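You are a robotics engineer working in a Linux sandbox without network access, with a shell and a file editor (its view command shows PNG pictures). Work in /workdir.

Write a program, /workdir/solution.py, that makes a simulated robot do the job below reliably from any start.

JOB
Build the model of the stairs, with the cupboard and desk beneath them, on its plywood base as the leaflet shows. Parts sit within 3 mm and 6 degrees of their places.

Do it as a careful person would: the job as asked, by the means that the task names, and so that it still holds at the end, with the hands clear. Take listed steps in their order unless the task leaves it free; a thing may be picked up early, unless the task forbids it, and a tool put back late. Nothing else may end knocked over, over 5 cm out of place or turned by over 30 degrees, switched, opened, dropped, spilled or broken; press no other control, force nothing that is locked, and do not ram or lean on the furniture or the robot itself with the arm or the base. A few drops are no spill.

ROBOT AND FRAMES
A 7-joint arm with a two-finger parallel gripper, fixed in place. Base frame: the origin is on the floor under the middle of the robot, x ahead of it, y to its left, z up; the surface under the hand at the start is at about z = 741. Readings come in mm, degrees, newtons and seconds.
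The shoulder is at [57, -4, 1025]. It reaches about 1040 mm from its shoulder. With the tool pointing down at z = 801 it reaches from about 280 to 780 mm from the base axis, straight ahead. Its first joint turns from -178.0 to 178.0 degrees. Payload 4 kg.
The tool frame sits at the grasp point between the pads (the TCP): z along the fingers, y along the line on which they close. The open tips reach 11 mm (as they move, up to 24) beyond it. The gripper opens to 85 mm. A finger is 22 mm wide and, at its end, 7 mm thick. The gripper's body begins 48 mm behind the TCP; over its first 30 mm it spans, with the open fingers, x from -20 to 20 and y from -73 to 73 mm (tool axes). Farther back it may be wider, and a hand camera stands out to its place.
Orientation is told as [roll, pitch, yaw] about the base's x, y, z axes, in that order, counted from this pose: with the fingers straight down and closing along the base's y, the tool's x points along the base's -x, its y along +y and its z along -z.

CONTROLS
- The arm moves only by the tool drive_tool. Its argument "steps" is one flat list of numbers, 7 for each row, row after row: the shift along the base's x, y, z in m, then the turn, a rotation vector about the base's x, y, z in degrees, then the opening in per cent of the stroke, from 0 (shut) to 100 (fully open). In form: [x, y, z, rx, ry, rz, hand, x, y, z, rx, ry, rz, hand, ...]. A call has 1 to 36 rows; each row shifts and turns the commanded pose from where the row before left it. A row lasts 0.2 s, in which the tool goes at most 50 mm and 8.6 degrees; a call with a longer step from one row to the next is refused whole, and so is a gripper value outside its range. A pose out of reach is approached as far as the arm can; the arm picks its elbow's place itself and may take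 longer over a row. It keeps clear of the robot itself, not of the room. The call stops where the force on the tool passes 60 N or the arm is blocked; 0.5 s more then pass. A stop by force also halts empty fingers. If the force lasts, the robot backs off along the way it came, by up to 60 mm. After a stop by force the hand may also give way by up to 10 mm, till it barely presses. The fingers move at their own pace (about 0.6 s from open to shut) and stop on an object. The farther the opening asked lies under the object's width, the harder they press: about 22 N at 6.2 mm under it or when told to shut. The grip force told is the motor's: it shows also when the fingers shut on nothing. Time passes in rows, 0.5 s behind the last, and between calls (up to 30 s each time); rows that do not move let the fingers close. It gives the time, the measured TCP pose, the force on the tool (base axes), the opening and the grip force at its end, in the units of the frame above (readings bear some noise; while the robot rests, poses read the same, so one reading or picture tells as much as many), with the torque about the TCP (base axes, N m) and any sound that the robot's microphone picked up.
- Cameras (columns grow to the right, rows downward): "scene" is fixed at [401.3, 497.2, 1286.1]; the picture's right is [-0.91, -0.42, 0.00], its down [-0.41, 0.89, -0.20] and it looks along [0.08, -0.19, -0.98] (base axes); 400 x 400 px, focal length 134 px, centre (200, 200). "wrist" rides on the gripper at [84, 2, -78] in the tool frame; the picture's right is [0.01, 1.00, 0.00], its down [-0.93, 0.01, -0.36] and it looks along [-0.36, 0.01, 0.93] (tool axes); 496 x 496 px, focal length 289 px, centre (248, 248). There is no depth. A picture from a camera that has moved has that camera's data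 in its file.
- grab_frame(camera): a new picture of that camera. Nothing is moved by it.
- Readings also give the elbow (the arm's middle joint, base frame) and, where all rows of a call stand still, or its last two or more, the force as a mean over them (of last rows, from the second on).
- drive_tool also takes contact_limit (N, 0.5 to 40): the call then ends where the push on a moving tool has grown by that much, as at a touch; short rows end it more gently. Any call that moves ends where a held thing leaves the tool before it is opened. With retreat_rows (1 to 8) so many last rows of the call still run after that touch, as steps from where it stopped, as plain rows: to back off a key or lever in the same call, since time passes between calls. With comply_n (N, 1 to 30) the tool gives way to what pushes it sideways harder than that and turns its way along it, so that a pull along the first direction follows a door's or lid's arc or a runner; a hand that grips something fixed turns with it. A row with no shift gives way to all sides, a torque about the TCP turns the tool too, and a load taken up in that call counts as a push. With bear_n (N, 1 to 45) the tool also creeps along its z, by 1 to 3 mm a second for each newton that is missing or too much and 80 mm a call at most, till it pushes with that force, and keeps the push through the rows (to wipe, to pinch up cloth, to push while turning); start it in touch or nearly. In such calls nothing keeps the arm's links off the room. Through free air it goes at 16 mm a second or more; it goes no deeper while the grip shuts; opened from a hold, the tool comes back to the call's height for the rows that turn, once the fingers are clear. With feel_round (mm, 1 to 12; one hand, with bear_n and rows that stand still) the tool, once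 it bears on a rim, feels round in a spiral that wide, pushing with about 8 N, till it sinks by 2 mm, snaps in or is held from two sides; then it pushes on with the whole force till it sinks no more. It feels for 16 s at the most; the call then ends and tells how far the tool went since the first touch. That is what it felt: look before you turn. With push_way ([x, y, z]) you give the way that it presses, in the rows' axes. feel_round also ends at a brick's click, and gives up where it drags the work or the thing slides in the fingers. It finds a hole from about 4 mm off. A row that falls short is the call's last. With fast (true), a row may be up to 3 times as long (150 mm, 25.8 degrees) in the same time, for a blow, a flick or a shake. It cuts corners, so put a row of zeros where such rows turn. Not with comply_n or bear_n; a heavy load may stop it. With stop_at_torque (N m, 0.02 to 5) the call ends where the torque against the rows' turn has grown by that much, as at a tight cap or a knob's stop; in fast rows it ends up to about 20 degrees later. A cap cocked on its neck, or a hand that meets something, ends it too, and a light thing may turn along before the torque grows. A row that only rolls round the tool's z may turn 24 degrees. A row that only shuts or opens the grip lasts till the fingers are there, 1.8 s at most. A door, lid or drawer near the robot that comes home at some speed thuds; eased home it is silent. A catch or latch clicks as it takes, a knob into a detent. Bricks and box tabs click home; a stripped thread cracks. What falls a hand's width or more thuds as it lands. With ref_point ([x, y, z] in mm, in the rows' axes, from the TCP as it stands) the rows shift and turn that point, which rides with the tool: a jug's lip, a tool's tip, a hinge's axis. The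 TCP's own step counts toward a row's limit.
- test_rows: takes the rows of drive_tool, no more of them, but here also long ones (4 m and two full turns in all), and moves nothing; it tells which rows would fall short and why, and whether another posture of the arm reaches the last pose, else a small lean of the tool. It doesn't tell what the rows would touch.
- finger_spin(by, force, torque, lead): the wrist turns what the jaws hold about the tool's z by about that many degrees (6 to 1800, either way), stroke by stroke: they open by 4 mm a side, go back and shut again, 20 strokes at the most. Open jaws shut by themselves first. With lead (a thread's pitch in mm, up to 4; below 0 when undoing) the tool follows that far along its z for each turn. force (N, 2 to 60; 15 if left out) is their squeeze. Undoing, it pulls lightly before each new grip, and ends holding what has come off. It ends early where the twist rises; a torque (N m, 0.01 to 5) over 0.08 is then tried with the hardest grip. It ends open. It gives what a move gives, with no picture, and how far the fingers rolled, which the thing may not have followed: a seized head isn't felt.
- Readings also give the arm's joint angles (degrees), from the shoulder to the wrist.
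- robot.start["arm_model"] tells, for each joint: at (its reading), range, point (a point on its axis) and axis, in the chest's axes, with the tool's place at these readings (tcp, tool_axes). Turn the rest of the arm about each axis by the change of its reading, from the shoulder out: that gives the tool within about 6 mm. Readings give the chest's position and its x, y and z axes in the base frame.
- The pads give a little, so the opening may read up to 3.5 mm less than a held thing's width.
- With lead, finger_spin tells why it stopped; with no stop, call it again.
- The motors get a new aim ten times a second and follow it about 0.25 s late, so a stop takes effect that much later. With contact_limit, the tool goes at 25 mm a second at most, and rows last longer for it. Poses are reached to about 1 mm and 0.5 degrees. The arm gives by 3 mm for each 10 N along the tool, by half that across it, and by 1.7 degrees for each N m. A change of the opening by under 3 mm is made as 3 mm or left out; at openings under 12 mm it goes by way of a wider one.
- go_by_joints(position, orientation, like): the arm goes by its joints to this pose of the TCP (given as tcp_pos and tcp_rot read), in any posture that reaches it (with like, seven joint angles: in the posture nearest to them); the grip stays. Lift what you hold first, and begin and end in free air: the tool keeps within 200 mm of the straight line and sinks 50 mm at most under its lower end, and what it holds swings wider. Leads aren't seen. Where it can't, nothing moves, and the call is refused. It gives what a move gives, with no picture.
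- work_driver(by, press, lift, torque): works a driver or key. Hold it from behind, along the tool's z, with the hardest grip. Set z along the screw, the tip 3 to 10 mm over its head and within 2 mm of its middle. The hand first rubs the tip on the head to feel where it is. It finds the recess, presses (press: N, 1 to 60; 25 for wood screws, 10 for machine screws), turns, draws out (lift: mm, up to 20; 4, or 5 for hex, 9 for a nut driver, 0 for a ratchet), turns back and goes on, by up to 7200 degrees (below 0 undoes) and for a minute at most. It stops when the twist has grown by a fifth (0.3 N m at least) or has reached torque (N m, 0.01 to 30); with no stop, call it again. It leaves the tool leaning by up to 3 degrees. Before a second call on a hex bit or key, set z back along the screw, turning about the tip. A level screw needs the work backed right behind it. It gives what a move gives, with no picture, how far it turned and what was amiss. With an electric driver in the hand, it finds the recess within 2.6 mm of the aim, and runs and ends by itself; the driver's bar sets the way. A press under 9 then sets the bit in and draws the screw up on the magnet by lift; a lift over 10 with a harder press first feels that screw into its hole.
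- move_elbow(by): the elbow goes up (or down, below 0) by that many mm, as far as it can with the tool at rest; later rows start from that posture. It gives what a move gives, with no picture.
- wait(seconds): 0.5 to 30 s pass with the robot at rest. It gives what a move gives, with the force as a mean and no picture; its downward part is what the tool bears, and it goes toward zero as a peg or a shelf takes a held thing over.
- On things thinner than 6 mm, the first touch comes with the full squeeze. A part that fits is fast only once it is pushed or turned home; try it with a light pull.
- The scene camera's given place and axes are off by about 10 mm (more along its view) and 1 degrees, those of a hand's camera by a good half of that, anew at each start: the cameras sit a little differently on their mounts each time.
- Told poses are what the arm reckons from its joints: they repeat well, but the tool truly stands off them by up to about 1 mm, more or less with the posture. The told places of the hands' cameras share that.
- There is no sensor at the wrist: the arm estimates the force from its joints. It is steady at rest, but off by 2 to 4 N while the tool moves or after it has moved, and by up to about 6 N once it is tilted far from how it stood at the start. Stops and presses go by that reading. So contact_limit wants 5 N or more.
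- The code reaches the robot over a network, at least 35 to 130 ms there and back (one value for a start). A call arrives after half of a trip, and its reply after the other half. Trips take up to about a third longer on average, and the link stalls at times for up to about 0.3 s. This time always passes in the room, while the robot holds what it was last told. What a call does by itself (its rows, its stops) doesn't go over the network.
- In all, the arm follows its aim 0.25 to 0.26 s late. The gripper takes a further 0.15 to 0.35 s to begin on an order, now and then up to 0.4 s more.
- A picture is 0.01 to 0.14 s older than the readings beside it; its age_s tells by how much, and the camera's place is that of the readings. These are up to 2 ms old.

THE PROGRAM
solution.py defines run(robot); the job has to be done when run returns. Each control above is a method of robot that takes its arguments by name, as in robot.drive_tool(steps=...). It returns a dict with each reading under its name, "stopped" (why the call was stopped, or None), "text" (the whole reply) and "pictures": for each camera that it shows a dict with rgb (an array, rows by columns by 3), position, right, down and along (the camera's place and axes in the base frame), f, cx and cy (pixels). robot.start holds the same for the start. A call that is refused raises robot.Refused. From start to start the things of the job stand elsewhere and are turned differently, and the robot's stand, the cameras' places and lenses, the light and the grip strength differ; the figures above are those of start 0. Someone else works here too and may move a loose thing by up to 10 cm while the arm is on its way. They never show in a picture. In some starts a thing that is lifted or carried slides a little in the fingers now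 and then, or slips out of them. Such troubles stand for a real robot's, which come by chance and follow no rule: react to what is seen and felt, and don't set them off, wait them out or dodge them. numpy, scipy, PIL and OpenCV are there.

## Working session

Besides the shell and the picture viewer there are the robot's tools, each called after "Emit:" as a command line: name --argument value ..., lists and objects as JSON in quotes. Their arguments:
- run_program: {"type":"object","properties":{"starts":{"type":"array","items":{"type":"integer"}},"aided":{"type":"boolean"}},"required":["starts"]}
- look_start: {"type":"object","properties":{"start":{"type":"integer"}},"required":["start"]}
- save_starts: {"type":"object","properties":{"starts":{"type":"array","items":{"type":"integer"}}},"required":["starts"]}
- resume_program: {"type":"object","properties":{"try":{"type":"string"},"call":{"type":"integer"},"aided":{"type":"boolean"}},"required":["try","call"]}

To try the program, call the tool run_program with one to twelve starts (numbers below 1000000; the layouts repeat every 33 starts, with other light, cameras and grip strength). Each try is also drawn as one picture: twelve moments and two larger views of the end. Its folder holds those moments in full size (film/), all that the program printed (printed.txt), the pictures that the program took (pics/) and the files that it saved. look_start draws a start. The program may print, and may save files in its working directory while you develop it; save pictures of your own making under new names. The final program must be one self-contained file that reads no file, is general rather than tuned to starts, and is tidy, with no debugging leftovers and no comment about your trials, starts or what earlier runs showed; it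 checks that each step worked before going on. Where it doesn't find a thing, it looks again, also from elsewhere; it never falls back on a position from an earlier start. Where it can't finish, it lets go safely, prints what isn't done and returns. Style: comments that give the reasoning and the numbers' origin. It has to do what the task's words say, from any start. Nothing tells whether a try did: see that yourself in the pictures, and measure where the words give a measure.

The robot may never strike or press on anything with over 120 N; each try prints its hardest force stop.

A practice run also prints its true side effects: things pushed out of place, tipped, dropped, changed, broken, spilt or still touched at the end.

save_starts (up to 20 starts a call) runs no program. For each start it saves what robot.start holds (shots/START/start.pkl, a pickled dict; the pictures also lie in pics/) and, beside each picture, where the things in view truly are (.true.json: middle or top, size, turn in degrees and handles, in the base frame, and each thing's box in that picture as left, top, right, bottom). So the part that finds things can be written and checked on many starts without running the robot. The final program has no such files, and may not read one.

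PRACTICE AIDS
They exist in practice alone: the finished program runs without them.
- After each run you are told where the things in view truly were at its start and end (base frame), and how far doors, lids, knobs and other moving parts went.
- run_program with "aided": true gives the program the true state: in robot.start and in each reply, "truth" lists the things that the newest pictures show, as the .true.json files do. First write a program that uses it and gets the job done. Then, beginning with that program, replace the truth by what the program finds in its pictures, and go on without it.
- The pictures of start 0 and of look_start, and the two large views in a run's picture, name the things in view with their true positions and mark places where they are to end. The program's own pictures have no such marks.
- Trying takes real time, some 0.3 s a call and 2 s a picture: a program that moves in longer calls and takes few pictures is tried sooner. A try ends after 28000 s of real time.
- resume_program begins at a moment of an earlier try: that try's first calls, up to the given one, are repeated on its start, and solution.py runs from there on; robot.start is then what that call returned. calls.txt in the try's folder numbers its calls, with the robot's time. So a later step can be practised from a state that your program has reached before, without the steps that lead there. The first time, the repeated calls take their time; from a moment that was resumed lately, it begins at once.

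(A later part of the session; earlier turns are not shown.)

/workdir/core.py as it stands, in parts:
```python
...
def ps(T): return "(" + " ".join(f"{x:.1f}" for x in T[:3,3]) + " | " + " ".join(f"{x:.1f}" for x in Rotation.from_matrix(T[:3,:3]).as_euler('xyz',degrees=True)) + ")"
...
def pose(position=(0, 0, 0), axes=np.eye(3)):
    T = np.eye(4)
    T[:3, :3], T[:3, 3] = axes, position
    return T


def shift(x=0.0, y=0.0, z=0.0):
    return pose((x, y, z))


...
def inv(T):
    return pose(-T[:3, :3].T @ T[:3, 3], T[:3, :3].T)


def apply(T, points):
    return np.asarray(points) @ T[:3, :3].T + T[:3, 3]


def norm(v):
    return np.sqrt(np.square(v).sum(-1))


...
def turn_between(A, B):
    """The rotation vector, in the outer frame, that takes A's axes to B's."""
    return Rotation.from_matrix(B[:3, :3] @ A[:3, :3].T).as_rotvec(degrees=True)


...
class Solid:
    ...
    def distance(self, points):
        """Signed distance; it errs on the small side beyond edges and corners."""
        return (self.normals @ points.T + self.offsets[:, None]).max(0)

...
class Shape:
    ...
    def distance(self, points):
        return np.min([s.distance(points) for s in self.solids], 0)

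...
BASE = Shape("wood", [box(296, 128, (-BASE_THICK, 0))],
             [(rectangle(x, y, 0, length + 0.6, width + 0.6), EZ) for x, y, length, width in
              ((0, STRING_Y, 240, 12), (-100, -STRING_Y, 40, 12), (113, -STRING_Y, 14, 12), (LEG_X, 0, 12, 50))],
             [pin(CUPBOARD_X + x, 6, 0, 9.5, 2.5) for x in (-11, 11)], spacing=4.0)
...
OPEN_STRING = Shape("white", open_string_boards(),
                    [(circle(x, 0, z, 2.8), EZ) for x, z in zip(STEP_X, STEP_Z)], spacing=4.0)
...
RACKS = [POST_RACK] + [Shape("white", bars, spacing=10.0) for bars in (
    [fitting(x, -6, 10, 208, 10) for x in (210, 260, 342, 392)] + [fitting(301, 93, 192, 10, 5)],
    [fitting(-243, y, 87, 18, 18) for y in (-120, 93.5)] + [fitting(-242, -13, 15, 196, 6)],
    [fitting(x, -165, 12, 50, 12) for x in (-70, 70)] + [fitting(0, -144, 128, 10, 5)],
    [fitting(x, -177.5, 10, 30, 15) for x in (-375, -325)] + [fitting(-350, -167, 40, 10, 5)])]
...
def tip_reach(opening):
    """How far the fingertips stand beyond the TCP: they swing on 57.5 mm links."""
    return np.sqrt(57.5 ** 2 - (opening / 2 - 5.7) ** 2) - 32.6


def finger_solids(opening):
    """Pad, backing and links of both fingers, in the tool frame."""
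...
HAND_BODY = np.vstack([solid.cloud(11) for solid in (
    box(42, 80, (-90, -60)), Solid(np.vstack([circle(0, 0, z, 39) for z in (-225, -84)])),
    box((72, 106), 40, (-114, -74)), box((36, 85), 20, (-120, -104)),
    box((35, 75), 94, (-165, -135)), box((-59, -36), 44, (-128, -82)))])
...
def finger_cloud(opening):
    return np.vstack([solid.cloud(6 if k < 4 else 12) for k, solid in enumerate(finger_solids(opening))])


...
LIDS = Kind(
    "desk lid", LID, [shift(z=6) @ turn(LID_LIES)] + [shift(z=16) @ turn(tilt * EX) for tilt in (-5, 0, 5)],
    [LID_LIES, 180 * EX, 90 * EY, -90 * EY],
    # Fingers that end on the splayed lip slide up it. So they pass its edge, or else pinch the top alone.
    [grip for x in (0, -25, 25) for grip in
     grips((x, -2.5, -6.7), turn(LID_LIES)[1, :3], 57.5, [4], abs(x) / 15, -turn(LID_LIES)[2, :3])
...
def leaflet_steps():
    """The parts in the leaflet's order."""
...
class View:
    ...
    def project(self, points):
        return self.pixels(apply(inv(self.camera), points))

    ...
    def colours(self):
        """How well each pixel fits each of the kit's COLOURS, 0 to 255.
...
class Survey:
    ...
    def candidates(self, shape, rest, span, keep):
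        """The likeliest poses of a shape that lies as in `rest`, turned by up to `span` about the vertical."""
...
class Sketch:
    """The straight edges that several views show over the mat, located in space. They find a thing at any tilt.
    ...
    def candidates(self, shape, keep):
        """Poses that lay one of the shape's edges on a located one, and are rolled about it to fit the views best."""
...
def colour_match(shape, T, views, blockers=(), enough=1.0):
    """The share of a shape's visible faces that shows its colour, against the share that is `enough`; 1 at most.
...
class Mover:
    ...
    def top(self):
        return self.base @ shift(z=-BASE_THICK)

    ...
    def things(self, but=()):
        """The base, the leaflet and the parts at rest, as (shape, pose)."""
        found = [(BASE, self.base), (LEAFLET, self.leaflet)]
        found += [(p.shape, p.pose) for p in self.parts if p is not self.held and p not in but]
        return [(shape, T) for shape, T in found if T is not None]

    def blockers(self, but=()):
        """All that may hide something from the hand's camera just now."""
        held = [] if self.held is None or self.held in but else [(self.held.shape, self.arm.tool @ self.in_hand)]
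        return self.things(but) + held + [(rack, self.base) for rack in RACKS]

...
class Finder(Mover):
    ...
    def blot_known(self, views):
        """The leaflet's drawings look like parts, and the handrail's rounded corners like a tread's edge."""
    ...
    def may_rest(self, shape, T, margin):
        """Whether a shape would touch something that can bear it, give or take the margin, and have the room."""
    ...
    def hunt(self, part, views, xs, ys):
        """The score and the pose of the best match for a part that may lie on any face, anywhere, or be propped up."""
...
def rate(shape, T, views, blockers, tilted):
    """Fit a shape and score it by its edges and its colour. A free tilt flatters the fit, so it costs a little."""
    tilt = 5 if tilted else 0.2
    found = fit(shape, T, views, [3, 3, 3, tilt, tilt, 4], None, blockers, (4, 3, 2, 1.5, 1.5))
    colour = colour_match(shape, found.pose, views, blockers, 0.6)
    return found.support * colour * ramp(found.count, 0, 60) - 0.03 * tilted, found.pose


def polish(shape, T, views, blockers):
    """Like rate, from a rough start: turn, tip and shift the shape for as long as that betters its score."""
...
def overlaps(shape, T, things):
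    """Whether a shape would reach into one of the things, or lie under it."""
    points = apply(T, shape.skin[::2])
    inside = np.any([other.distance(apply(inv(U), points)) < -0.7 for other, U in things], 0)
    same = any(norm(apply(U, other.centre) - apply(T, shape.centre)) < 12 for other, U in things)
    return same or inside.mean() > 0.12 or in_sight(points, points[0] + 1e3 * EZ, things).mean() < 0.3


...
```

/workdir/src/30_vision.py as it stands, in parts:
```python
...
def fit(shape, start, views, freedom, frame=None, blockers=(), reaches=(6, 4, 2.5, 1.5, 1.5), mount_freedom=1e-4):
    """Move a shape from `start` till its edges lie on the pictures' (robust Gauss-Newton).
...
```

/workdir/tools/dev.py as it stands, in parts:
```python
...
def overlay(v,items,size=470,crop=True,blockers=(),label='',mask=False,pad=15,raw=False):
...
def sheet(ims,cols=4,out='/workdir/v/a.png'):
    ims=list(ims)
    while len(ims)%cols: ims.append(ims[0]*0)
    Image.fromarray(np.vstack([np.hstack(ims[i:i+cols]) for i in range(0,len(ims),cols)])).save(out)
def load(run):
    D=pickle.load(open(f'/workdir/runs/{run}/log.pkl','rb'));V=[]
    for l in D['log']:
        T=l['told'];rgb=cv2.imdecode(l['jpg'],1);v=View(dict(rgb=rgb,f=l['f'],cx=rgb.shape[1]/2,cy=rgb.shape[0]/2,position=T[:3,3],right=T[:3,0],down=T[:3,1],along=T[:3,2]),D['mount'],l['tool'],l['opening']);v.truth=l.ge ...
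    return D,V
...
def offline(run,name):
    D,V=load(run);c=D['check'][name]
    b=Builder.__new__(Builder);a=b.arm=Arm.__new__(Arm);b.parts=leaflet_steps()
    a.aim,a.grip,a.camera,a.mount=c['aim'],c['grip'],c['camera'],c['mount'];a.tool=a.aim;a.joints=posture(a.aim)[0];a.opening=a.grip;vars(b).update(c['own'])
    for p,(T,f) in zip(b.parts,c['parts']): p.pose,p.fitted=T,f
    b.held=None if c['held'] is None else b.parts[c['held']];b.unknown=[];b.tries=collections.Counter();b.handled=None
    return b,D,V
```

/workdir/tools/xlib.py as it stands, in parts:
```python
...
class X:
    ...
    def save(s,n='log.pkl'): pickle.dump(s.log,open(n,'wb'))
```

```bash
cd /workdir/tools; sed -n 30,70p dev.py; cat > t42.py <<'E'
from dev import *
D,V=load('032_start74');base=D['base']
for ck,view,back in (('3t3',56,0),('3t5',68,11.2),('3t9',92,12),('3t11',104,12.1)):
    c=D['check'][ck];parts=leaflet_steps()
    v=V[view];lid=c['parts'][3][0]
    # final tool pose: along z till the tips pass the top
    g=min(LIDS.grips,key=lambda g:norm(turn_between(lid@g.pose,v.tool))+norm((inv(v.tool)@lid@g.pose)[:2,3]))
    tool=lid@g.pose
    print(ck,ps(inv(base)@tool),v.opening)
    for b in (0,back):
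        pts=apply(tool@shift(z=-b),finger_cloud(v.opening))
        print('  back',b,[(p.kind.name,round(float(p.shape.distance(apply(inv(T),pts)).min()),1),finger_cloud(v.opening)[p.shape.distance(apply(inv(T),pts)).argmin()].round()) for p,(T,f) in zip(parts,c['parts']) if p.shape.distance(apply(inv(T),pts)).min()<15],[round(float(r.distance(apply(inv(base),pts)).min()),1) for r in RACKS+[BASE]])
        pts=apply(tool@shift(z=-b),HAND_BODY)
        print('      body',[(p.kind.name,round(float(p.shape.distance(apply(inv(T),pts)).min()),1),HAND_BODY[p.shape.distance(apply(inv(T),pts)).argmin()].round()) for p,(T,f) in zip(parts,c['parts']) if p.shape.distance(apply(inv(T),pts)).min()<25])
print(ps(inv(base)@c['parts'][5][0]),apply(c['parts'][5][0],OPEN_STRING.centre))
E
python3 t42.py
```

```text
    for l in D['log']:
        T=l['told'];rgb=cv2.imdecode(l['jpg'],1);v=View(dict(rgb=rgb,f=l['f'],cx=rgb.shape[1]/2,cy=rgb.shape[0]/2,position=T[:3,3],right=T[:3,0],down=T[:3,1],along=T[:3,2]),D['mount'],l['tool'],l['opening']);v.truth=l.get('truth');v.id=len(V);v.log=l;V.append(v)
    return D,V
ECHO[0]=True
def offline(run,name):
    D,V=load(run);c=D['check'][name]
    b=Builder.__new__(Builder);a=b.arm=Arm.__new__(Arm);b.parts=leaflet_steps()
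    a.aim,a.grip,a.camera,a.mount=c['aim'],c['grip'],c['camera'],c['mount'];a.tool=a.aim;a.joints=posture(a.aim)[0];a.opening=a.grip;vars(b).update(c['own'])
    for p,(T,f) in zip(b.parts,c['parts']): p.pose,p.fitted=T,f
    b.held=None if c['held'] is None else b.parts[c['held']];b.unknown=[];b.tries=collections.Counter();b.handled=None
    return b,D,V
3t3 (-154.4 -139.0 9.4 | 168.3 -0.1 86.3) 60.0
  back 0 [('desk lid', 3.3, array([ 3., 30., 20.])), ('open string', 6.1, array([ 21., -49., -20.])), ('handrail', 2.7, array([-2., 38., 16.]))] [278.8, 301.3, 5.9, 37.1, 79.8, 51.4]
      body [('open string', 21.1, array([ 16., -40., -60.]))]
  back 0 [('desk lid', 3.3, array([ 3., 30., 20.])), ('open string', 6.1, array([ 21., -49., -20.])), ('handrail', 2.7, array([-2., 38., 16.]))] [278.8, 301.3, 5.9, 37.1, 79.8, 51.4]
      body [('open string', 21.1, array([ 16., -40., -60.]))]
3t5 (-158.4 -137.6 9.5 | -168.3 -0.1 -94.0) 64.0
  back 0 [('desk lid', 5.5, array([ -3., -32.,  19.])), ('open string', 3.3, array([  6.,  45., -16.])), ('handrail', 3.8, array([  3., -40.,  19.]))] [282.1, 304.6, 3.3, 39.3, 75.0, 49.8]
      body [('open string', 20.3, array([-59.,  22., -82.]))]
  back 11.2 [('desk lid', 7.5, array([  3., -32.,  19.])), ('open string', 5.9, array([11., 42., -5.])), ('handrail', 5.2, array([  3., -40.,  19.]))] [284.3, 306.8, 3.6, 41.6, 75.8, 49.8]
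      body []
3t9 (-162.9 -121.6 12.2 | -166.5 29.3 -87.6) 59.2
  back 0 [('desk lid', 2.9, array([ 11., -30.,  20.])), ('open string', 0.5, array([ 11.,  44., -18.])), ('handrail', 14.4, array([ 11., -40.,  -3.]))] [288.6, 311.1, 0.6, 38.9, 71.9, 39.9]
      body []
  back 12 [('desk lid', 4.7, array([ 11., -30.,  20.])), ('open string', 2.9, array([11., 41., -9.]))] [291.1, 313.6, 0.7, 45.2, 70.1, 42.6]
      body []
3t11 (-163.2 -121.6 12.2 | 166.6 -29.3 92.4) 59.2
  back 0 [('desk lid', 2.9, array([-11.,  30.,  20.])), ('open string', 0.6, array([-11., -44., -18.])), ('handrail', 14.6, array([-11.,  41.,  -9.]))] [288.8, 311.3, 0.7, 38.8, 71.6, 40.3]
      body []
  back 12.1 [('desk lid', 4.7, array([-11.,  30.,  20.])), ('open string', 3.1, array([-11., -41.,  -9.]))] [291.3, 313.8, 0.9, 45.5, 69.8, 42.9]
      body []
(-215.2 -19.7 -15.1 | 0.0 0.0 90.0) [538.7  392.33 822.53]
```

```bash
cd /workdir/tools; cat > t43.py <<'E'
from dev import *
ims=[]
for run,ids in (('032_start74',(55,67,91)),('032_start77',(55,58,59))):
    D,V=load(run)
    for i in ids: ims.append(overlay(V[i],[(RACKS[2],D['base'])],530,crop=False,label=f'{run} {i}'))
sheet(ims,3)
E
python3 t43.py
```

```text
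(no output)
```

View /workdir/v/a.png

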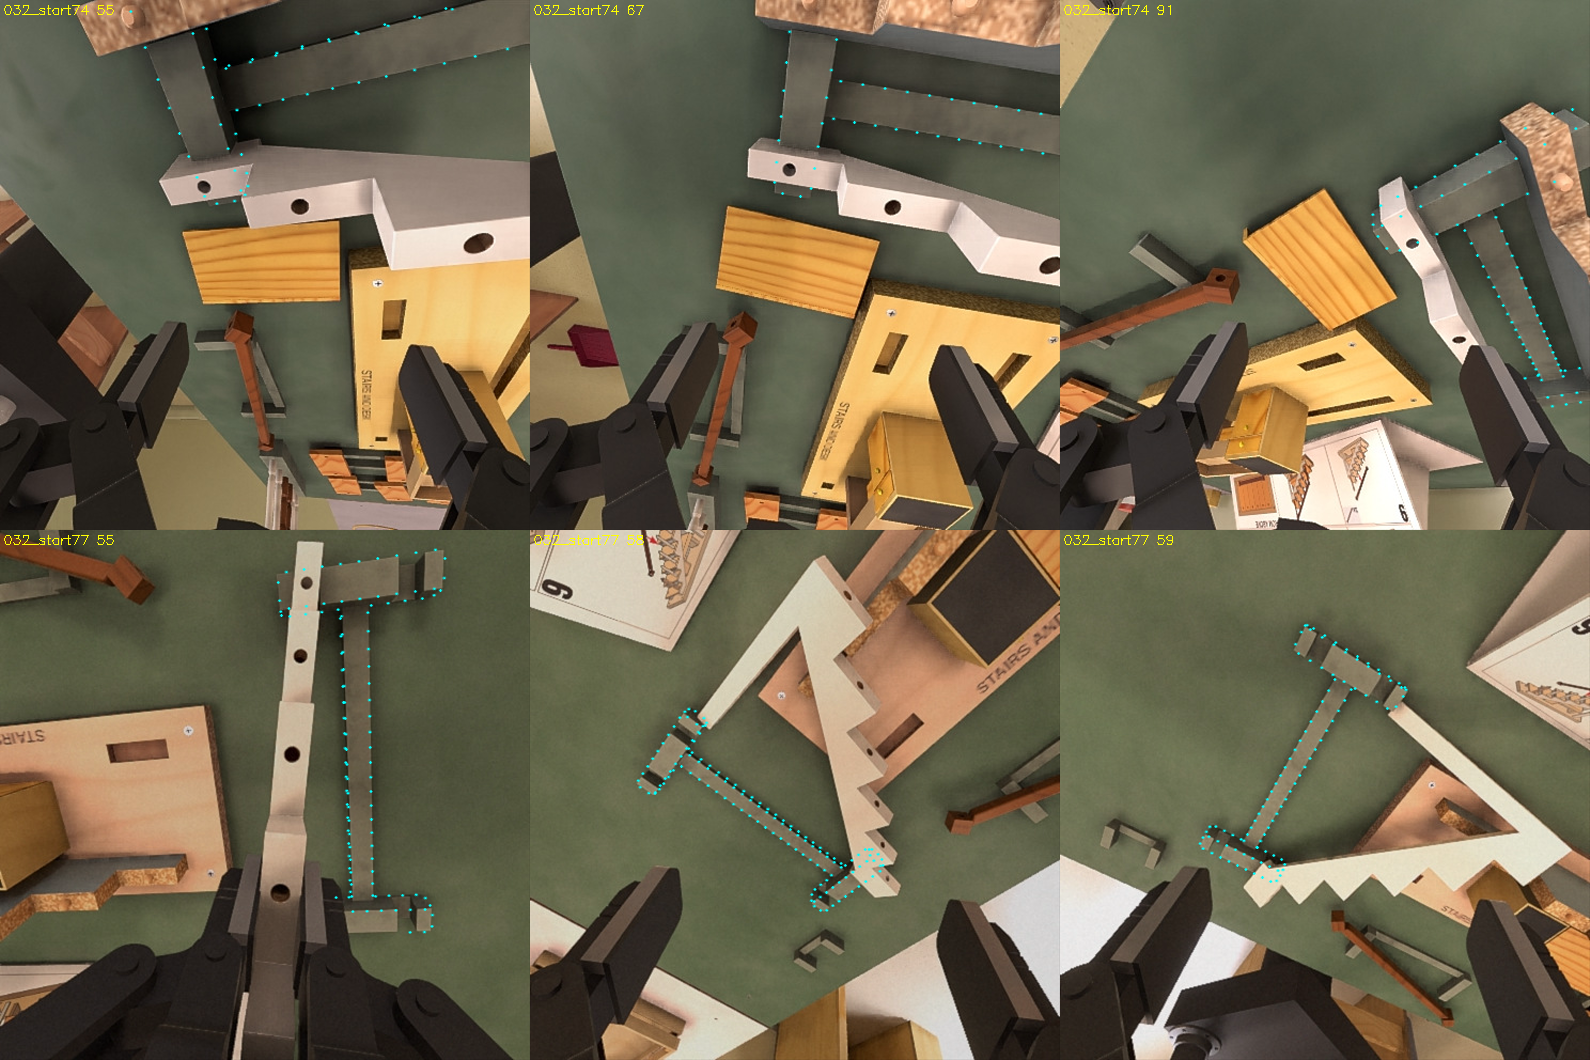

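```bash
cd /workdir/tools; cat > t44.py <<'E'
from dev import *
ims=[]
D,V=load('032_start74')
for i in (68,92):
    v=V[i];k=3.2;rgb=(255*(v.rgb/255.)**.55).astype(np.uint8)
    im=cv2.resize(rgb,None,fx=k,fy=k,interpolation=cv2.INTER_CUBIC)
    for j,s in enumerate(finger_solids(v.opening)):
        uv=v.project(apply(v.tool,s.corners[s.corners[:,2]>-65]))
        cv2.polylines(im,[cv2.convexHull(((uv+.5)*k).astype(np.int32))],True,[(0,255,255),(255,0,255),(255,255,0)][j//2],1)
    ims.append(im[int(250*k):int(430*k)])
Image.fromarray(np.vstack(ims)).save('/workdir/v/a.png')
E
python3 t44.py; grep -n "^ *20[3-8] " ../runs/032_start74/calls.txt; sed -n "/== checkpoint 3t3 /,/== checkpoint 3t5 /p" ../runs/032_start74/notes.txt | tail -8 | cut -c1-150
```

```text
203:203 469.5 s move_elbow
204:204 469.6 s grab_frame
205:205 471.1 s drive_tool
206:206 472.2 s drive_tool
207:207 473.8 s drive_tool
208:208 475.8 s drive_tool
pick desk lid 8.14 5.67 1.71 0.76 63.60 69.60 (-25.0 -1.5 20.2 | 180.0 0.0 180.0)
 remeasure 67 0.89 (-154.2 -113.0 -10.6 | -11.7 0.0 86.0)
  [203] move_elbow  [39, 47, -9, 89, 20, 53, 129]
 remeasure 68 0.83 (-154.0 -112.9 -10.6 | -11.7 0.1 86.0)
 at (0.7 -0.2 -11.2 | -0.1 -0.1 -0.1) [-1.8  0.2  2.2]
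 shut 64.00 (0.7 -0.2 -11.2 | -0.1 -0.1 -0.1) [-1.8  0.2  2.2] 0.10 63.60
TROUBLE the fingers did not close on the desk lid
== checkpoint 3t5 call 207 t 473.80 real 855
```

View /workdir/v/a.png

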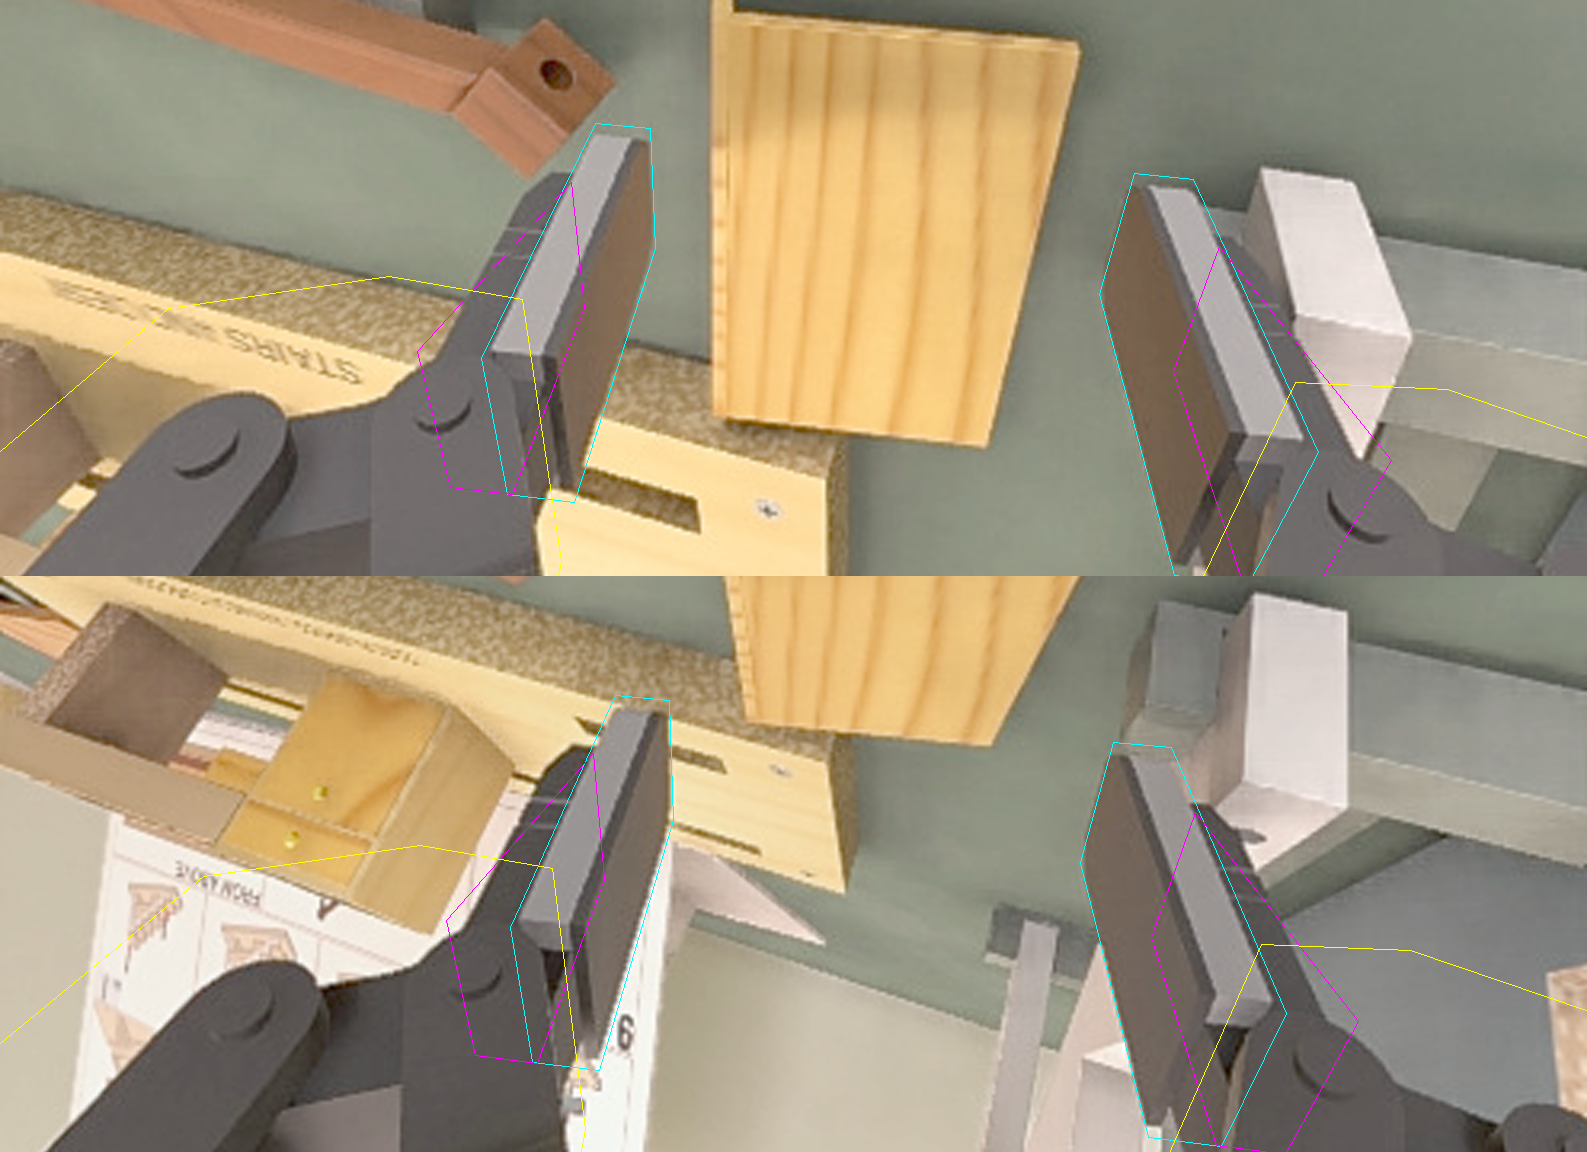

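```bash
cd /workdir/tools; python3 - <<'E'
from dev import *
D,V=load('032_start74');v=V[68];k=3.2
C=inv(v.tool)@v.told@D['mount']
for x in (11,9,7,5):
  out=[]
  for u,w in ((590,137),(570,173),(553,173),(520,200),(435,355),(1190,188),(1230,238),(1255,275),(1355,455)):
    p=np.array([(u/k-.5-248)/v.f,((w+250*k)/k-.5-248)/v.f,1]);d=C[:3,:3]@p;q=C[:3,3]+d*(x-C[0,3])/d[0]
    out.append((round(abs(q[1])-v.opening/2,1),round(q[2]-tip_reach(v.opening),1)))
  print(x,*[f'({a},{b})' for a,b in out])
E
sed -n 1,60p ../src/30_vision.py
```

```text
11 (7.7,-2.7) (8.0,-10.1) (10.1,-10.4) (12.3,-15.7) (12.4,-38.0) (6.4,-1.5) (8.6,-10.2) (9.5,-15.9) (10.7,-37.7)
9 (8.6,-0.3) (8.9,-7.8) (11.0,-8.1) (13.3,-13.6) (13.4,-36.5) (7.7,0.9) (9.9,-7.9) (10.8,-13.8) (12.1,-36.2)
7 (9.5,2.2) (9.8,-5.6) (12.0,-5.9) (14.4,-11.5) (14.4,-35.1) (8.9,3.4) (11.2,-5.7) (12.1,-11.7) (13.4,-34.7)
5 (10.4,4.7) (10.7,-3.3) (13.0,-3.6) (15.4,-9.4) (15.4,-33.6) (10.1,5.9) (12.4,-3.4) (13.4,-9.6) (14.8,-33.2)
# ----------------------------------------------------------------------------
# Measuring: a shape's edges are laid on the edges in the pictures.
# ----------------------------------------------------------------------------

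def sample(image, uv, mode=cv2.INTER_LINEAR):
    """The image's values at any array of pixels; 0 outside it."""
    flat = uv.reshape(1, -1, 2).astype(np.float32)
    values = [cv2.remap(image, flat[:, k:k + 30000], None, mode)[0] for k in range(0, flat.shape[1], 30000)]
    return np.concatenate(values).reshape(uv.shape[:-1] + image.shape[2:])


def ramp(x, zero, one):
    return np.clip((x - zero) / (one - zero), 0, 1)


def in_sight(points, eye, blockers):
    """Which points no (shape, pose) blocker hides from the eye."""
    seen, middle = np.ones(len(points), bool), points.mean(0)
    spread, sight = norm(points - middle).max(), middle - eye
    for shape, T in blockers:
        centre = apply(T, shape.centre) - eye
        if norm(centre - np.clip(centre @ sight / (sight @ sight), 0, 1) * sight) < shape.radius + spread:
            seen &= ~shape.hides(apply(inv(T), points + 1.5 * unit(eye - points)), apply(inv(T), eye))
    return seen


class View:
    """One picture. `mount` corrects the camera's told pose and is shared by the hand's views."""

    def __init__(self, picture, mount=np.eye(4), tool=None, opening=None):
        self.rgb, self.f = np.ascontiguousarray(picture["rgb"], np.uint8), float(picture["f"])
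        self.middle = np.array([picture["cx"], picture["cy"]]) - 0.5    # pixel centres are whole numbers
        u, _, vt = np.linalg.svd(np.column_stack([picture[k] for k in ("right", "down", "along")]))
        self.told, self.mount = pose(picture["position"], u @ vt), mount
        self.tool, self.opening = tool, opening

    @property
    def camera(self):
        return self.told @ self.mount

    @property
    def eye(self):
        return self.camera[:3, 3]

    def pixels(self, local):
        return self.middle + self.f * local[..., :2] / np.maximum(local[..., 2:], 1.0)

    def project(self, points):
        return self.pixels(apply(inv(self.camera), points))

    def gradient(self):
        smooth = cv2.GaussianBlur(self.rgb.astype(np.float32), (0, 0), 0.6)
        return [cv2.Scharr(smooth, cv2.CV_32F, dx, 1 - dx, scale=1 / 32) for dx in (1, 0)]

    def free(self):
        """1 where the picture shows the room, 0 on the fingers and at the border."""
        mask = np.zeros(self.rgb.shape[:2], np.uint8)
        mask[4:-4, 4:-4] = 1
```

```bash
cd /workdir/tools; cat ed.py; cat t11.py; cat ../src/40_search.py
```

```text
def sub(f,*pairs):
    import glob
    f,=glob.glob(f'/workdir/src/{f}*');s=open(f).read()
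    for a,b in zip(pairs[::2],pairs[1::2]):
        if isinstance(a,tuple):
            i=s.index(a[0]);j=s.index(a[1],i) if a[1] else len(s);s=s[:i]+b+s[j:]
        else:
            assert s.count(a)==1,(s.count(a),a);s=s.replace(a,b)
    open(f,'w').write(s)
# offline dry run of the planner: t11.py [-v] RUN[:CKPT[:PART]] | hN (hunt case N)
from dev import *
import core
def dry(b,only=None):
    out=[]
    b.pick=b.carry=lambda *a:None;b.set_down=lambda *a:None;b.travel=lambda *a:None;b.remeasure=lambda *a:None;b.find_again=lambda p:None
    a=b.arm;a.view=lambda:None;a.drive=a.glide=lambda *x,**k:True;a.force=0;a.stopped=None
    for k,p in enumerate(b.parts):
        s='';t=time.time();b.tries.clear()
        if (only is None or k==only) and not p.fitted and b.alike(p):
            for it in range(7):
                plan=b.choose(p)
                if plan: s+=f'{plan.cost:.1f}';break
                n=len(NOTES)
                try: b.bring_within_reach(p)
                except Trouble: s+='STUCK';break
                l=[x for x in NOTES[n:] if x.startswith(('slide','stopover'))][0]
                s+='R' if l.startswith('stop') else ('' if 'True' in l else '?')+''.join(l.split()[2:6])+' '
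            else: s+='LOOP'
            out.append(f'{k}:{s}'+(f'({time.time()-t:.0f}s)' if time.time()-t>5 else ''))
        if k==only: break
        if only is None: p.pose,p.fitted=b.base@p.place,True
    return ' '.join(out)
def get(a):
    if a[0]=='h':
        import hb
        b,p,views,s,t=hb.case(hb.CASES[int(a[1:])]);p.pose=b.hunt(p,views,(s[0]-220,s[0]+220),(s[1]-220,s[1]+220))[1];return b,b.parts.index(p)
    w=a.split(':')+['0'];return offline(*w[:2])[0],int(w[2]) if len(w)>3 else None
if __name__=='__main__':
    for a in sys.argv[1:]:
        if a[0]!='-':
            b,k=get(a);ECHO[0]='-v' in sys.argv
            print(a,*([] if k is None else [b.parts[k].kind.name,ps(inv(b.top)@b.parts[k].pose)]),dry(b,k),flush=True)
# ----------------------------------------------------------------------------
# Finding: the pictures are laid on level planes. A thing's edges and colours
# agree between the views on the planes at their own heights.
# ----------------------------------------------------------------------------

class Survey:
    """A patch of the table (ranges of x and y in `frame`) as several views show it."""

    CELL, LEVEL_STEP = 2.0, 3.0

    def __init__(self, views, frame, xs, ys):
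        self.views, self.frame = views, frame
        self.x, self.y = np.meshgrid(np.arange(*xs, self.CELL), np.arange(*ys, self.CELL))

    @functools.lru_cache(14)       # a plane takes 4 MB
    def level(self, k):
        """Edge direction (as cosine and sine of twice its angle) and the COLOURS on plane number k."""
        points = apply(self.frame, np.stack([self.x, self.y, np.full_like(self.x, k * self.LEVEL_STEP)], -1))
        total, count = np.zeros((6,) + self.x.shape, np.float32), np.full(self.x.shape, 0.05, np.float32)
        for view in self.views:
            uv = view.project(points)
            weight = sample(view.free, uv, cv2.INTER_NEAREST) * unit(view.eye - points)[..., 2].clip(0) ** 4
            flat = cv2.GaussianBlur(sample(view.rgb, uv).astype(np.float32), (0, 0), 0.7)
            gx, gy = (cv2.Sobel(flat, cv2.CV_32F, dx, 1 - dx, scale=1 / 8) for dx in (1, 0))
            xx, yy, xy = ((a * b) @ np.ones(3, np.float32) for a, b in ((gx, gx), (gy, gy), (gx, gy)))
            total[:2] += weight * np.array([yy - xx, -2 * xy]) / (xx + yy + 12.0 ** 2)
            total[2:] += weight * sample(view.colours, uv).transpose(2, 0, 1) / 255
            count += weight
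        return total / count

    def add_shifted(self, score, layer, weight, point):
        dx, dy = np.round(point[:2] / self.CELL).astype(int)
        h, w = score.shape
        if abs(dx) < w and abs(dy) < h:
            score[max(-dy, 0):h - max(dy, 0), max(-dx, 0):w - max(dx, 0)] += \
                np.float32(weight) * layer[max(dy, 0):h + min(dy, 0), max(dx, 0):w + min(dx, 0)]

    def candidates(self, shape, rest, span, keep):
        """The likeliest poses of a shape that lies as in `rest`, turned by up to `span` about the vertical."""
        points, tangents = shape.outline(apply(inv(rest), 1e4 * EZ))
        points, tangents = apply(rest, points), tangents @ rest[:3, :3].T
        level = np.round(points[:, 2] / self.LEVEL_STEP).astype(int)
        flat = abs(tangents[:, 2]) < 0.6
        levels = [k for k, _ in collections.Counter(level[flat]).most_common(6)]
        chosen = np.flatnonzero(flat & np.isin(level, levels))
        chosen = chosen[np.linspace(0, len(chosen) - 1, min(len(chosen), 48)).astype(int)]
        faces = apply(rest, shape.skin)
        face_level = np.round(faces[:, 2] / self.LEVEL_STEP).astype(int)
        upward = shape.skin_normals @ rest[2, :3] > 0.4
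        tinted = np.flatnonzero(upward & np.isin(face_level, levels) | (not shape.flat_sided))
        tinted = tinted[np.linspace(0, len(tinted) - 1, min(len(tinted), 16)).astype(int)]

        best, best_yaw = np.full(self.x.shape, -9, np.float32), np.zeros(self.x.shape)
        step = np.clip(np.degrees(1.5 * self.CELL / norm(points[:, :2]).max()), 1.5, 6)
        for yaw in np.arange(-span / 2, span / 2 + 1e-6, step):
            R, score = turn(yaw * EZ), np.zeros_like(best)
            for i in chosen:
                twice = 2 * np.radians(bearing(tangents[i]) + yaw)
                for layer, share in zip(self.level(level[i]), (np.cos(twice), np.sin(twice))):
                    self.add_shifted(score, layer, share / len(chosen), apply(R, points[i]))
            for i in tinted:
                layer = self.level(face_level[i])[2 + shape.skin_colours[i]]
                self.add_shifted(score, layer, 0.5 / len(tinted), apply(R, faces[i]))
            best_yaw[score > best] = yaw
            best = np.maximum(best, score)
        peaks = np.flatnonzero(best == cv2.dilate(best, np.ones((9, 9), np.uint8)))
        return [self.frame @ shift(self.x.flat[i], self.y.flat[i]) @ turn(best_yaw.flat[i] * EZ) @ rest
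                for i in peaks[np.argsort(-best.flat[peaks])[:keep]]]


class Sketch:
    """The straight edges that several views show over the mat, located in space. They find a thing at any tilt.

    Edges that lie on one of the known (shape, pose) things, such as their grain, are left out.
    """

    def __init__(self, views, top, things):
        self.views, self.top = views, top
        self.directions = {view: self.edge_directions(view) for view in views}
        found = [self.locate(view, ends) for view in views for ends in self.segments(view)]
        self.edges = []
        for _, ends, view in sorted(filter(None, found), key=lambda edge: -edge[0]):
            new = all(min(norm(ends - other).max(), norm(ends - other[::-1]).max()) > 9 for other, _ in self.edges)
            if new and all(shape.distance(apply(inv(T), along_line(*ends, 8))).max() > 1 for shape, T in things):
                self.edges.append((ends, view))

    @staticmethod
    def edge_directions(view):
        """Cosine and sine of twice the edges' angle, spread over a few pixels."""
        gx, gy = view.gradient
        xx, yy, xy = ((a * b).sum(2) for a, b in ((gx, gx), (gy, gy), (gx, gy)))
        weight = view.free / (xx + yy + 9.0 ** 2)
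        return cv2.GaussianBlur(np.dstack([(yy - xx) * weight, -2 * xy * weight]), (0, 0), 1.1)

    @staticmethod
    def segments(view):
        """The longest straight edges in a picture that are not blotted out. Red sets the kit off the mat best."""
        lines = cv2.createLineSegmentDetector().detect(view.rgb[..., 0].copy())[0]
        lines = [] if lines is None else sorted(lines.reshape(-1, 2, 2), key=lambda ends: -norm(ends[1] - ends[0]))
        return [ends for ends in lines if norm(ends[1] - ends[0]) > 12 and
                sample(view.free, along_line(*ends, 2)[None], cv2.INTER_NEAREST).mean() > 0.6][:50]

    def agreement(self, view, uv, along):
        """How well the picture's edges at the pixels uv run along the given directions, -1 to 1."""
        cosine, sine = np.moveaxis(sample(self.directions[view], uv), -1, 0)
        x, y = np.moveaxis(along, -1, 0)
        return (cosine * (x * x - y * y) + sine * 2 * x * y) / (x * x + y * y + 1e-9)

    def nearest_views(self, point):
        seeing = [view for view in self.views if view.project(point).min() > 0 and view.project(point).max() < len(view.rgb)]
        return sorted(seeing, key=lambda view: norm(view.eye - point))[:5]

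    def locate(self, view, ends):
        """Slide a segment's ends along their rays till the other views agree: (merit, ends, view), or None."""
        rays = np.c_[(ends - view.middle) / view.f, np.ones(2)]
        tracks = []
        for ray in rays:
            points = apply(view.camera, ray / np.arange(1 / 600, 1 / 90, 5e-5)[:, None])      # steps of some 2 pixels
            local = apply(inv(self.top), points)
            tracks.append(points[((local > (MAT_X[0], MAT_Y[0] + 8, -2)) & (local < (MAT_X[1], MAT_Y[1], 240))).all(1)])
        if not all(map(len, tracks)):
            return None
        others = [other for other in self.nearest_views(tracks[0][:30].mean(0)) if other is not view]
        score, share = np.zeros((len(tracks[0]), len(tracks[1]))), np.linspace(0.05, 0.95, 8, dtype=np.float32)[:, None]
        for other in others:
            a, b = (other.project(track).astype(np.float32) for track in tracks)
            along = (b - a[:, None])[:, :, None]
            uv = a[:, None, None] + share * along
            score += self.agreement(other, uv, along).mean(2) / (len(others) + 0.5)
        i, j = np.unravel_index(score.argmax(), score.shape)
        found = np.array([tracks[0][i], tracks[1][j]])
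        return score[i, j] * norm(ends[1] - ends[0]) ** 0.3, found, view

    def scores(self, shape, poses, views, count):
        """A quick score for many poses, from about `count` edge points and the colour."""
        p, t, n1, n2 = np.random.default_rng(0).permutation(shape.wire)[:count].astype(np.float32).transpose(1, 0, 2)
        skin = np.arange(0, len(shape.skin), max(4 * len(shape.skin) // count, 1))
        total, weights, tint = 0.0, count / 10, 0.0
        for view in views:
            M = (inv(view.camera) @ poses).astype(np.float32)
            R, origin = M[:, :3, :3].transpose(0, 2, 1), M[:, None, :3, 3]
            uv = view.pixels(p @ R + origin)
            weight = edge_shows(unit(-origin @ M[:, :3, :3] - p), n1, n2)
            total += (weight * self.agreement(view, uv, view.pixels((p + t) @ R + origin) - uv)).sum(1)
            weights += weight.sum(1)
            colours = sample(view.colours, view.pixels(shape.skin[skin] @ R + origin))
            tint += colours[:, range(len(skin)), shape.skin_colours[skin]].mean(1)
        return total / weights + 0.25 * tint / 255 / len(views)

    def candidates(self, shape, keep):
        """Poses that lay one of the shape's edges on a located one, and are rolled about it to fit the views best."""
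        found, count = [], 32 if shape.flat_sided else 100
        for ends, view in self.edges[:60]:
            length, poses = norm(ends[1] - ends[0]), []
            onto = pose(ends[0]) @ turn(turn_onto(EZ + 1e-3 * EX, ends[1] - ends[0]))
            for a, b in (line[::way] for line in shape.lines for way in (1, -1)):
                spare = norm(b - a) - length
                if -9 < spare < 1.5 * length:
                    upright = turn(turn_onto(b - a + 1e-3, EZ)) @ pose(-a)
                    steps = int(norm(apply(upright, shape.corners)[:, :2]).max() * 1.6) + 1
                    rolls = np.tile(np.eye(4), (steps, 1, 1))
                    rolls[:, :3, :3] = Rotation.from_euler("z", np.arange(steps)[:, None] * 2 * np.pi / steps).as_matrix()
                    slides = np.linspace(0, spare, 12 if not shape.flat_sided else 2) if spare > 3 else [spare / 2]
                    poses += [onto @ rolls @ (shift(z=-slide) @ upright) for slide in slides]
            if poses:
                poses = np.vstack(poses)
                heights = inv(self.top)[2] @ poses
                poses = poses[(heights[:, :3] @ shape.corners.T).min(1) + heights[:, 3] > -6]
            if len(poses):
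                poses = poses[np.argsort(-self.scores(shape, poses, [view], count))[:300]]
                scores = self.scores(shape, poses, self.nearest_views(ends.mean(0)) or [view], 4 * count)
                found += [(scores[k], poses[k]) for k in np.argsort(-scores)[:3]]
        return distinct(shape, found, keep)


def distinct(shape, scored, keep):
    """Of (score, pose) pairs, the best poses that do not fill much the same space."""
    kept = []
    for _, T in sorted(scored, key=lambda s: -s[0]):
        if len(kept) < keep and all(shape.distance(apply(inv(U) @ T, shape.corners)).max() > 3 for U in kept):
            kept.append(T)
    return kept


def colour_match(shape, T, views, blockers=(), enough=1.0):
    """The share of a shape's visible faces that shows its colour, against the share that is `enough`; 1 at most.

    It is lowered where most of the shape is hidden, for then anything fits.
    """
    total, count, shown = 0.0, 1.0, []
    for view in views:
        eye = apply(inv(T), view.eye)
        facing = (unit(eye - shape.skin) * shape.skin_normals).sum(1)
        front = np.flatnonzero(facing > 0.2)
        if len(front):
            points = apply(T, shape.skin[front])
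            weight, colours = facing[front] * view.shows(points, blockers), sample(view.colours, view.project(points))
            total += weight @ colours[range(len(front)), shape.skin_colours[front]] / 255
            count += weight.sum()
            shown.append(weight.sum() / facing[front].sum())
    return min(total / count / enough, 1.0) * ramp(np.mean(sorted(shown)[-2:] or 0), 0, 0.5)
```

```bash
cd /workdir/tools; (python3 t11.py 032_start74 032_start77 032_start75 > /tmp/before.txt; cat /tmp/before.txt); cat > t45.py <<'E'
from dev import *
b,D,V=offline('032_start77','5t2');p=b.parts[5];views=V[58:61];p.pose=None
b.blot_known(views);bl=b.blockers()
sk=Sketch(views,b.top,bl)
for e,v in sk.edges[:14]: print(v.id,apply(inv(b.top),e).round().ravel(),round(norm(e[1]-e[0])))
st=sk.candidates(p.shape,6)
R=[rate(p.shape,T,views,bl,True) for T in st]
for T,(s,U) in zip(st,R):
    f=fit(p.shape,T,views,[3,3,3,5,5,4],None,bl,(4,3,2,1.5,1.5))
    print(ps(inv(b.top)@T),round(s,2),round(f.support,2),round(colour_match(p.shape,U,views,bl,.6),2),ps(inv(b.top)@U),b.may_rest(p.shape,U,8),overlaps(p.shape,U,b.things()))
sheet([overlay(v,[(p.shape,R[0][1])],500,crop=False) for v in views],3)
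E
python3 t45.py; sed -n 60,125p ../src/30_vision.py
```

```text
032_start74 0:1.5 1:1.1 2:2.8 3:5.5 4:2.4 5:1.9 6:2.2 7:5.3(6s) 8:2.9 9:4.9 10:5.3 11:5.6 12:1.0 13:1.0 14:1.0 15:1.1 16:1.2 17:1.0 18:R3.7(13s)
032_start77 0:1.4 1:1.1 2:1.4 3:2.3 4:1.7 5:1.7 6:3.4 7:5.2(6s) 8:3.5 9:4.3 10:4.7 11:push(3,0)9 3.2(42s) 12:1.0 13:1.0 14:1.0 15:1.0 16:1.1 17:1.0 18:R3.7(15s)
032_start75 0:4.0 1:1.2 2:2.6 3:5.6 4:1.3 5:1.4 6:1.8 7:5.2(6s) 8:3.2 9:3.7 10:4.8 11:5.1 12:1.0 13:1.0 14:1.0 15:1.0 16:1.1 17:1.0 18:R4.3(16s)
58 [ -59.   81.   83. -199.   93.   10.] 158
58 [ -87.   68.   71. -214. -104.   27.] 219
59 [-199.   79.   12.  -85.   69.   68.] 128
59 [-133.    7.   55. -215. -106.   25.] 142
60 [-195.   79.    6. -168.   76.   21.] 31
58 [-59.  41.  83. -54.  79.  80.] 38
58 [-202. -143.   38. -197. -108.   37.] 35
58 [-236. -177.  126. -237. -177.  151.] 25
59 [-246.  -29.  198. -191. -122.  116.] 136
60 [-227. -145.   25. -203. -147.   38.] 28
60 [-169.   75.   20. -147.   73.   32.] 25
58 [-61.  65.  85. -59.  79.  83.] 14
60 [-117.   71.   48.  -99.   69.   64.] 25
58 [-169.  -69.   46. -147.  -73.   57.] 24
(-210.7 -26.5 13.6 | 62.5 4.1 83.0) 0.53 0.85 0.66 (-210.0 -26.4 13.2 | 62.2 3.8 83.1) True False
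(-208.7 -26.4 10.8 | 60.1 4.8 82.3) 0.53 0.85 0.66 (-210.0 -26.4 13.2 | 62.2 3.8 83.1) True False
(-209.8 -26.6 11.9 | 62.6 3.3 83.4) 0.53 0.85 0.66 (-210.0 -26.4 13.2 | 62.2 3.8 83.1) True False
(-210.9 -26.8 12.6 | 61.4 3.5 83.4) 0.53 0.85 0.66 (-210.0 -26.4 13.2 | 62.2 3.8 83.1) True False
(-211.6 -26.3 15.4 | 62.5 5.0 82.5) 0.53 0.85 0.66 (-210.0 -26.4 13.2 | 62.2 3.8 83.1) True False
(-211.8 -26.1 14.4 | 63.8 4.4 82.6) 0.53 0.85 0.66 (-210.0 -26.4 13.2 | 62.2 3.8 83.1) True False
        mask[4:-4, 4:-4] = 1
        if self.tool is not None:
            for solid in finger_solids(self.opening):
                hull = cv2.convexHull(self.project(apply(self.tool, solid.corners)).round().astype(np.int32))
                cv2.fillConvexPoly(mask, hull, 0)
        return cv2.erode(mask, np.ones((5, 5), np.uint8))

    def colours(self):
        """How well each pixel fits each of the kit's COLOURS, 0 to 255.

        Light and cast vary, so colours are taken as log ratios against the green mat's in the same picture.
        """
        r, g, b = np.log(cv2.GaussianBlur(self.rgb.astype(np.float32), (0, 0), 0.8) + 4).transpose(2, 0, 1)
        tone = np.stack([r - g, b - g, g], -1)
        pixels = cv2.blur(tone, (5, 5))[::3, ::3][(self.free[::3, ::3] > 0) & (g[::3, ::3] > np.log(35))]
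        green = pixels[:, 0] + 0.3 * pixels[:, 1]
        mat = np.median(pixels[green <= np.percentile(green, 8)], 0)
        for _ in range(3):
            off = norm(pixels[:, :2] - mat[:2])
            mat = np.median(pixels[off <= max(0.05, off.min())], 0)
        red, blue, light = (tone - mat).transpose(2, 0, 1)
        warm = red - 0.25 * blue
        clipped = ramp(r, np.log(246), np.log(257))       # there the red is stronger than it reads
        wood = ramp(warm + 0.1 * clipped, 0.15, 0.3) * ramp(light, -1.2, -0.7)
        brown = ramp(red, 0.2, 0.38) * ramp(light, 0.55, 0.25)
        white = ramp(light, -0.15, 0.2) * ramp(warm, 0.42, 0.28) * ramp(red, 0.05, 0.13)
        slate = ramp(blue + 0.3 * red, 0.03, 0.11) * ramp(blue, -0.02, 0.03) * ramp(light, 1.1, 0.8)
        return (255 * np.stack([wood, brown, white, slate], -1)).astype(np.uint8)

    def unblot(self):
        vars(self).pop("free", None)

    def blot_out(self, shape, T):
        local = apply(inv(self.camera) @ T, shape.cloud)
        uv = self.pixels(local[local[:, 2] > 20])
        if len(uv):
            cv2.fillConvexPoly(self.free, cv2.convexHull(uv.round().astype(np.int32)), 0)

    def blot_edges(self, things):
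        """Leave out the edges that belong to (shape, pose) things, so that no other shape is laid on them."""
        lines = []
        for shape, T in things:
            points, tangents = self.outline(shape, T, things)
            lines += list(self.project(apply(T, points[:, None] + tangents[:, None] * shape.spacing * [[-0.6], [0.6]])))
        cv2.polylines(self.free, [line.round().astype(np.int32) for line in lines], False, 0, 2)

    def shows(self, points, blockers=()):
        """Which points lie in the picture, hidden neither by the fingers nor by (shape, pose) blockers."""
        if not len(points):
            return np.zeros(0, bool)
        inside = sample(self.free, self.project(points)[None], cv2.INTER_NEAREST)[0] > 0
        return inside & in_sight(points, self.eye, blockers)

    def outline(self, shape, T, blockers):
        points, tangents = shape.outline(apply(inv(T), self.eye))
        seen = self.shows(apply(T, points), blockers)
        return points[seen], tangents[seen]

    def edges_near(self, local, tangents, reach):
        """For edge points in the camera's frame: the picture's best edge within `reach` pixels across each.

        Gives the normals in the picture, the offsets along them, how clear each edge is (0 to 1)
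        and the share of its length that foreshortening leaves.
        """
        uv = self.pixels(local)
```

```bash
cd /workdir/tools; cat > t46.py <<'E'
from dev import *
b,D,V=offline('032_start77','5t2');p=b.parts[5];views=V[58:61];p.pose=None
s,T=b.hunt(p,views,(-420,20),(-240,200))
print(s,ps(inv(b.top)@T))
b.blot_known(views);bl=b.blockers()
T=b.top@pose((-210.0,-26.4,13.2),Rotation.from_euler('xyz',(62.2,3.8,83.1),degrees=True).as_matrix())
s,U=polish(p.shape,T,views,bl);print(s,ps(inv(b.top)@U),[b.may_rest(p.shape,U,m) for m in (4,6,8)])
pts=apply(U,p.shape.cloud)
print([round(float(sh.distance(apply(inv(W),pts)).min()),1) for sh,W in bl])
ims=[overlay(v,[(p.shape,U)],400,crop=False) for v in views]+[cv2.resize(np.dstack([v.colours[...,2]]*3),(400,400)) for v in views]
sheet(ims,3)
E
python3 t46.py
```

```text
 stage 0.08
 stage 0.08
 stage 0.14
 hunt [58, 59, 60] 0.14 (19.4 11.5 64.6 | -101.4 -7.4 145.1)
0.1417004796479929 (19.4 11.5 64.6 | -101.4 -7.4 145.1)
0.5595158333369753 (-210.0 -26.4 13.2 | 62.2 3.8 83.1) [False, True, True]
[10.0, 36.1, 21.8, 136.0, 62.0, 62.1, 1.2, 366.0, 218.9, 260.2, 347.5, 371.8, 222.9, 473.4, 318.2, 360.7, 399.5, 508.8, 435.1, 42.2, 237.3, 258.5, -4.0, 67.2, 92.8]
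```

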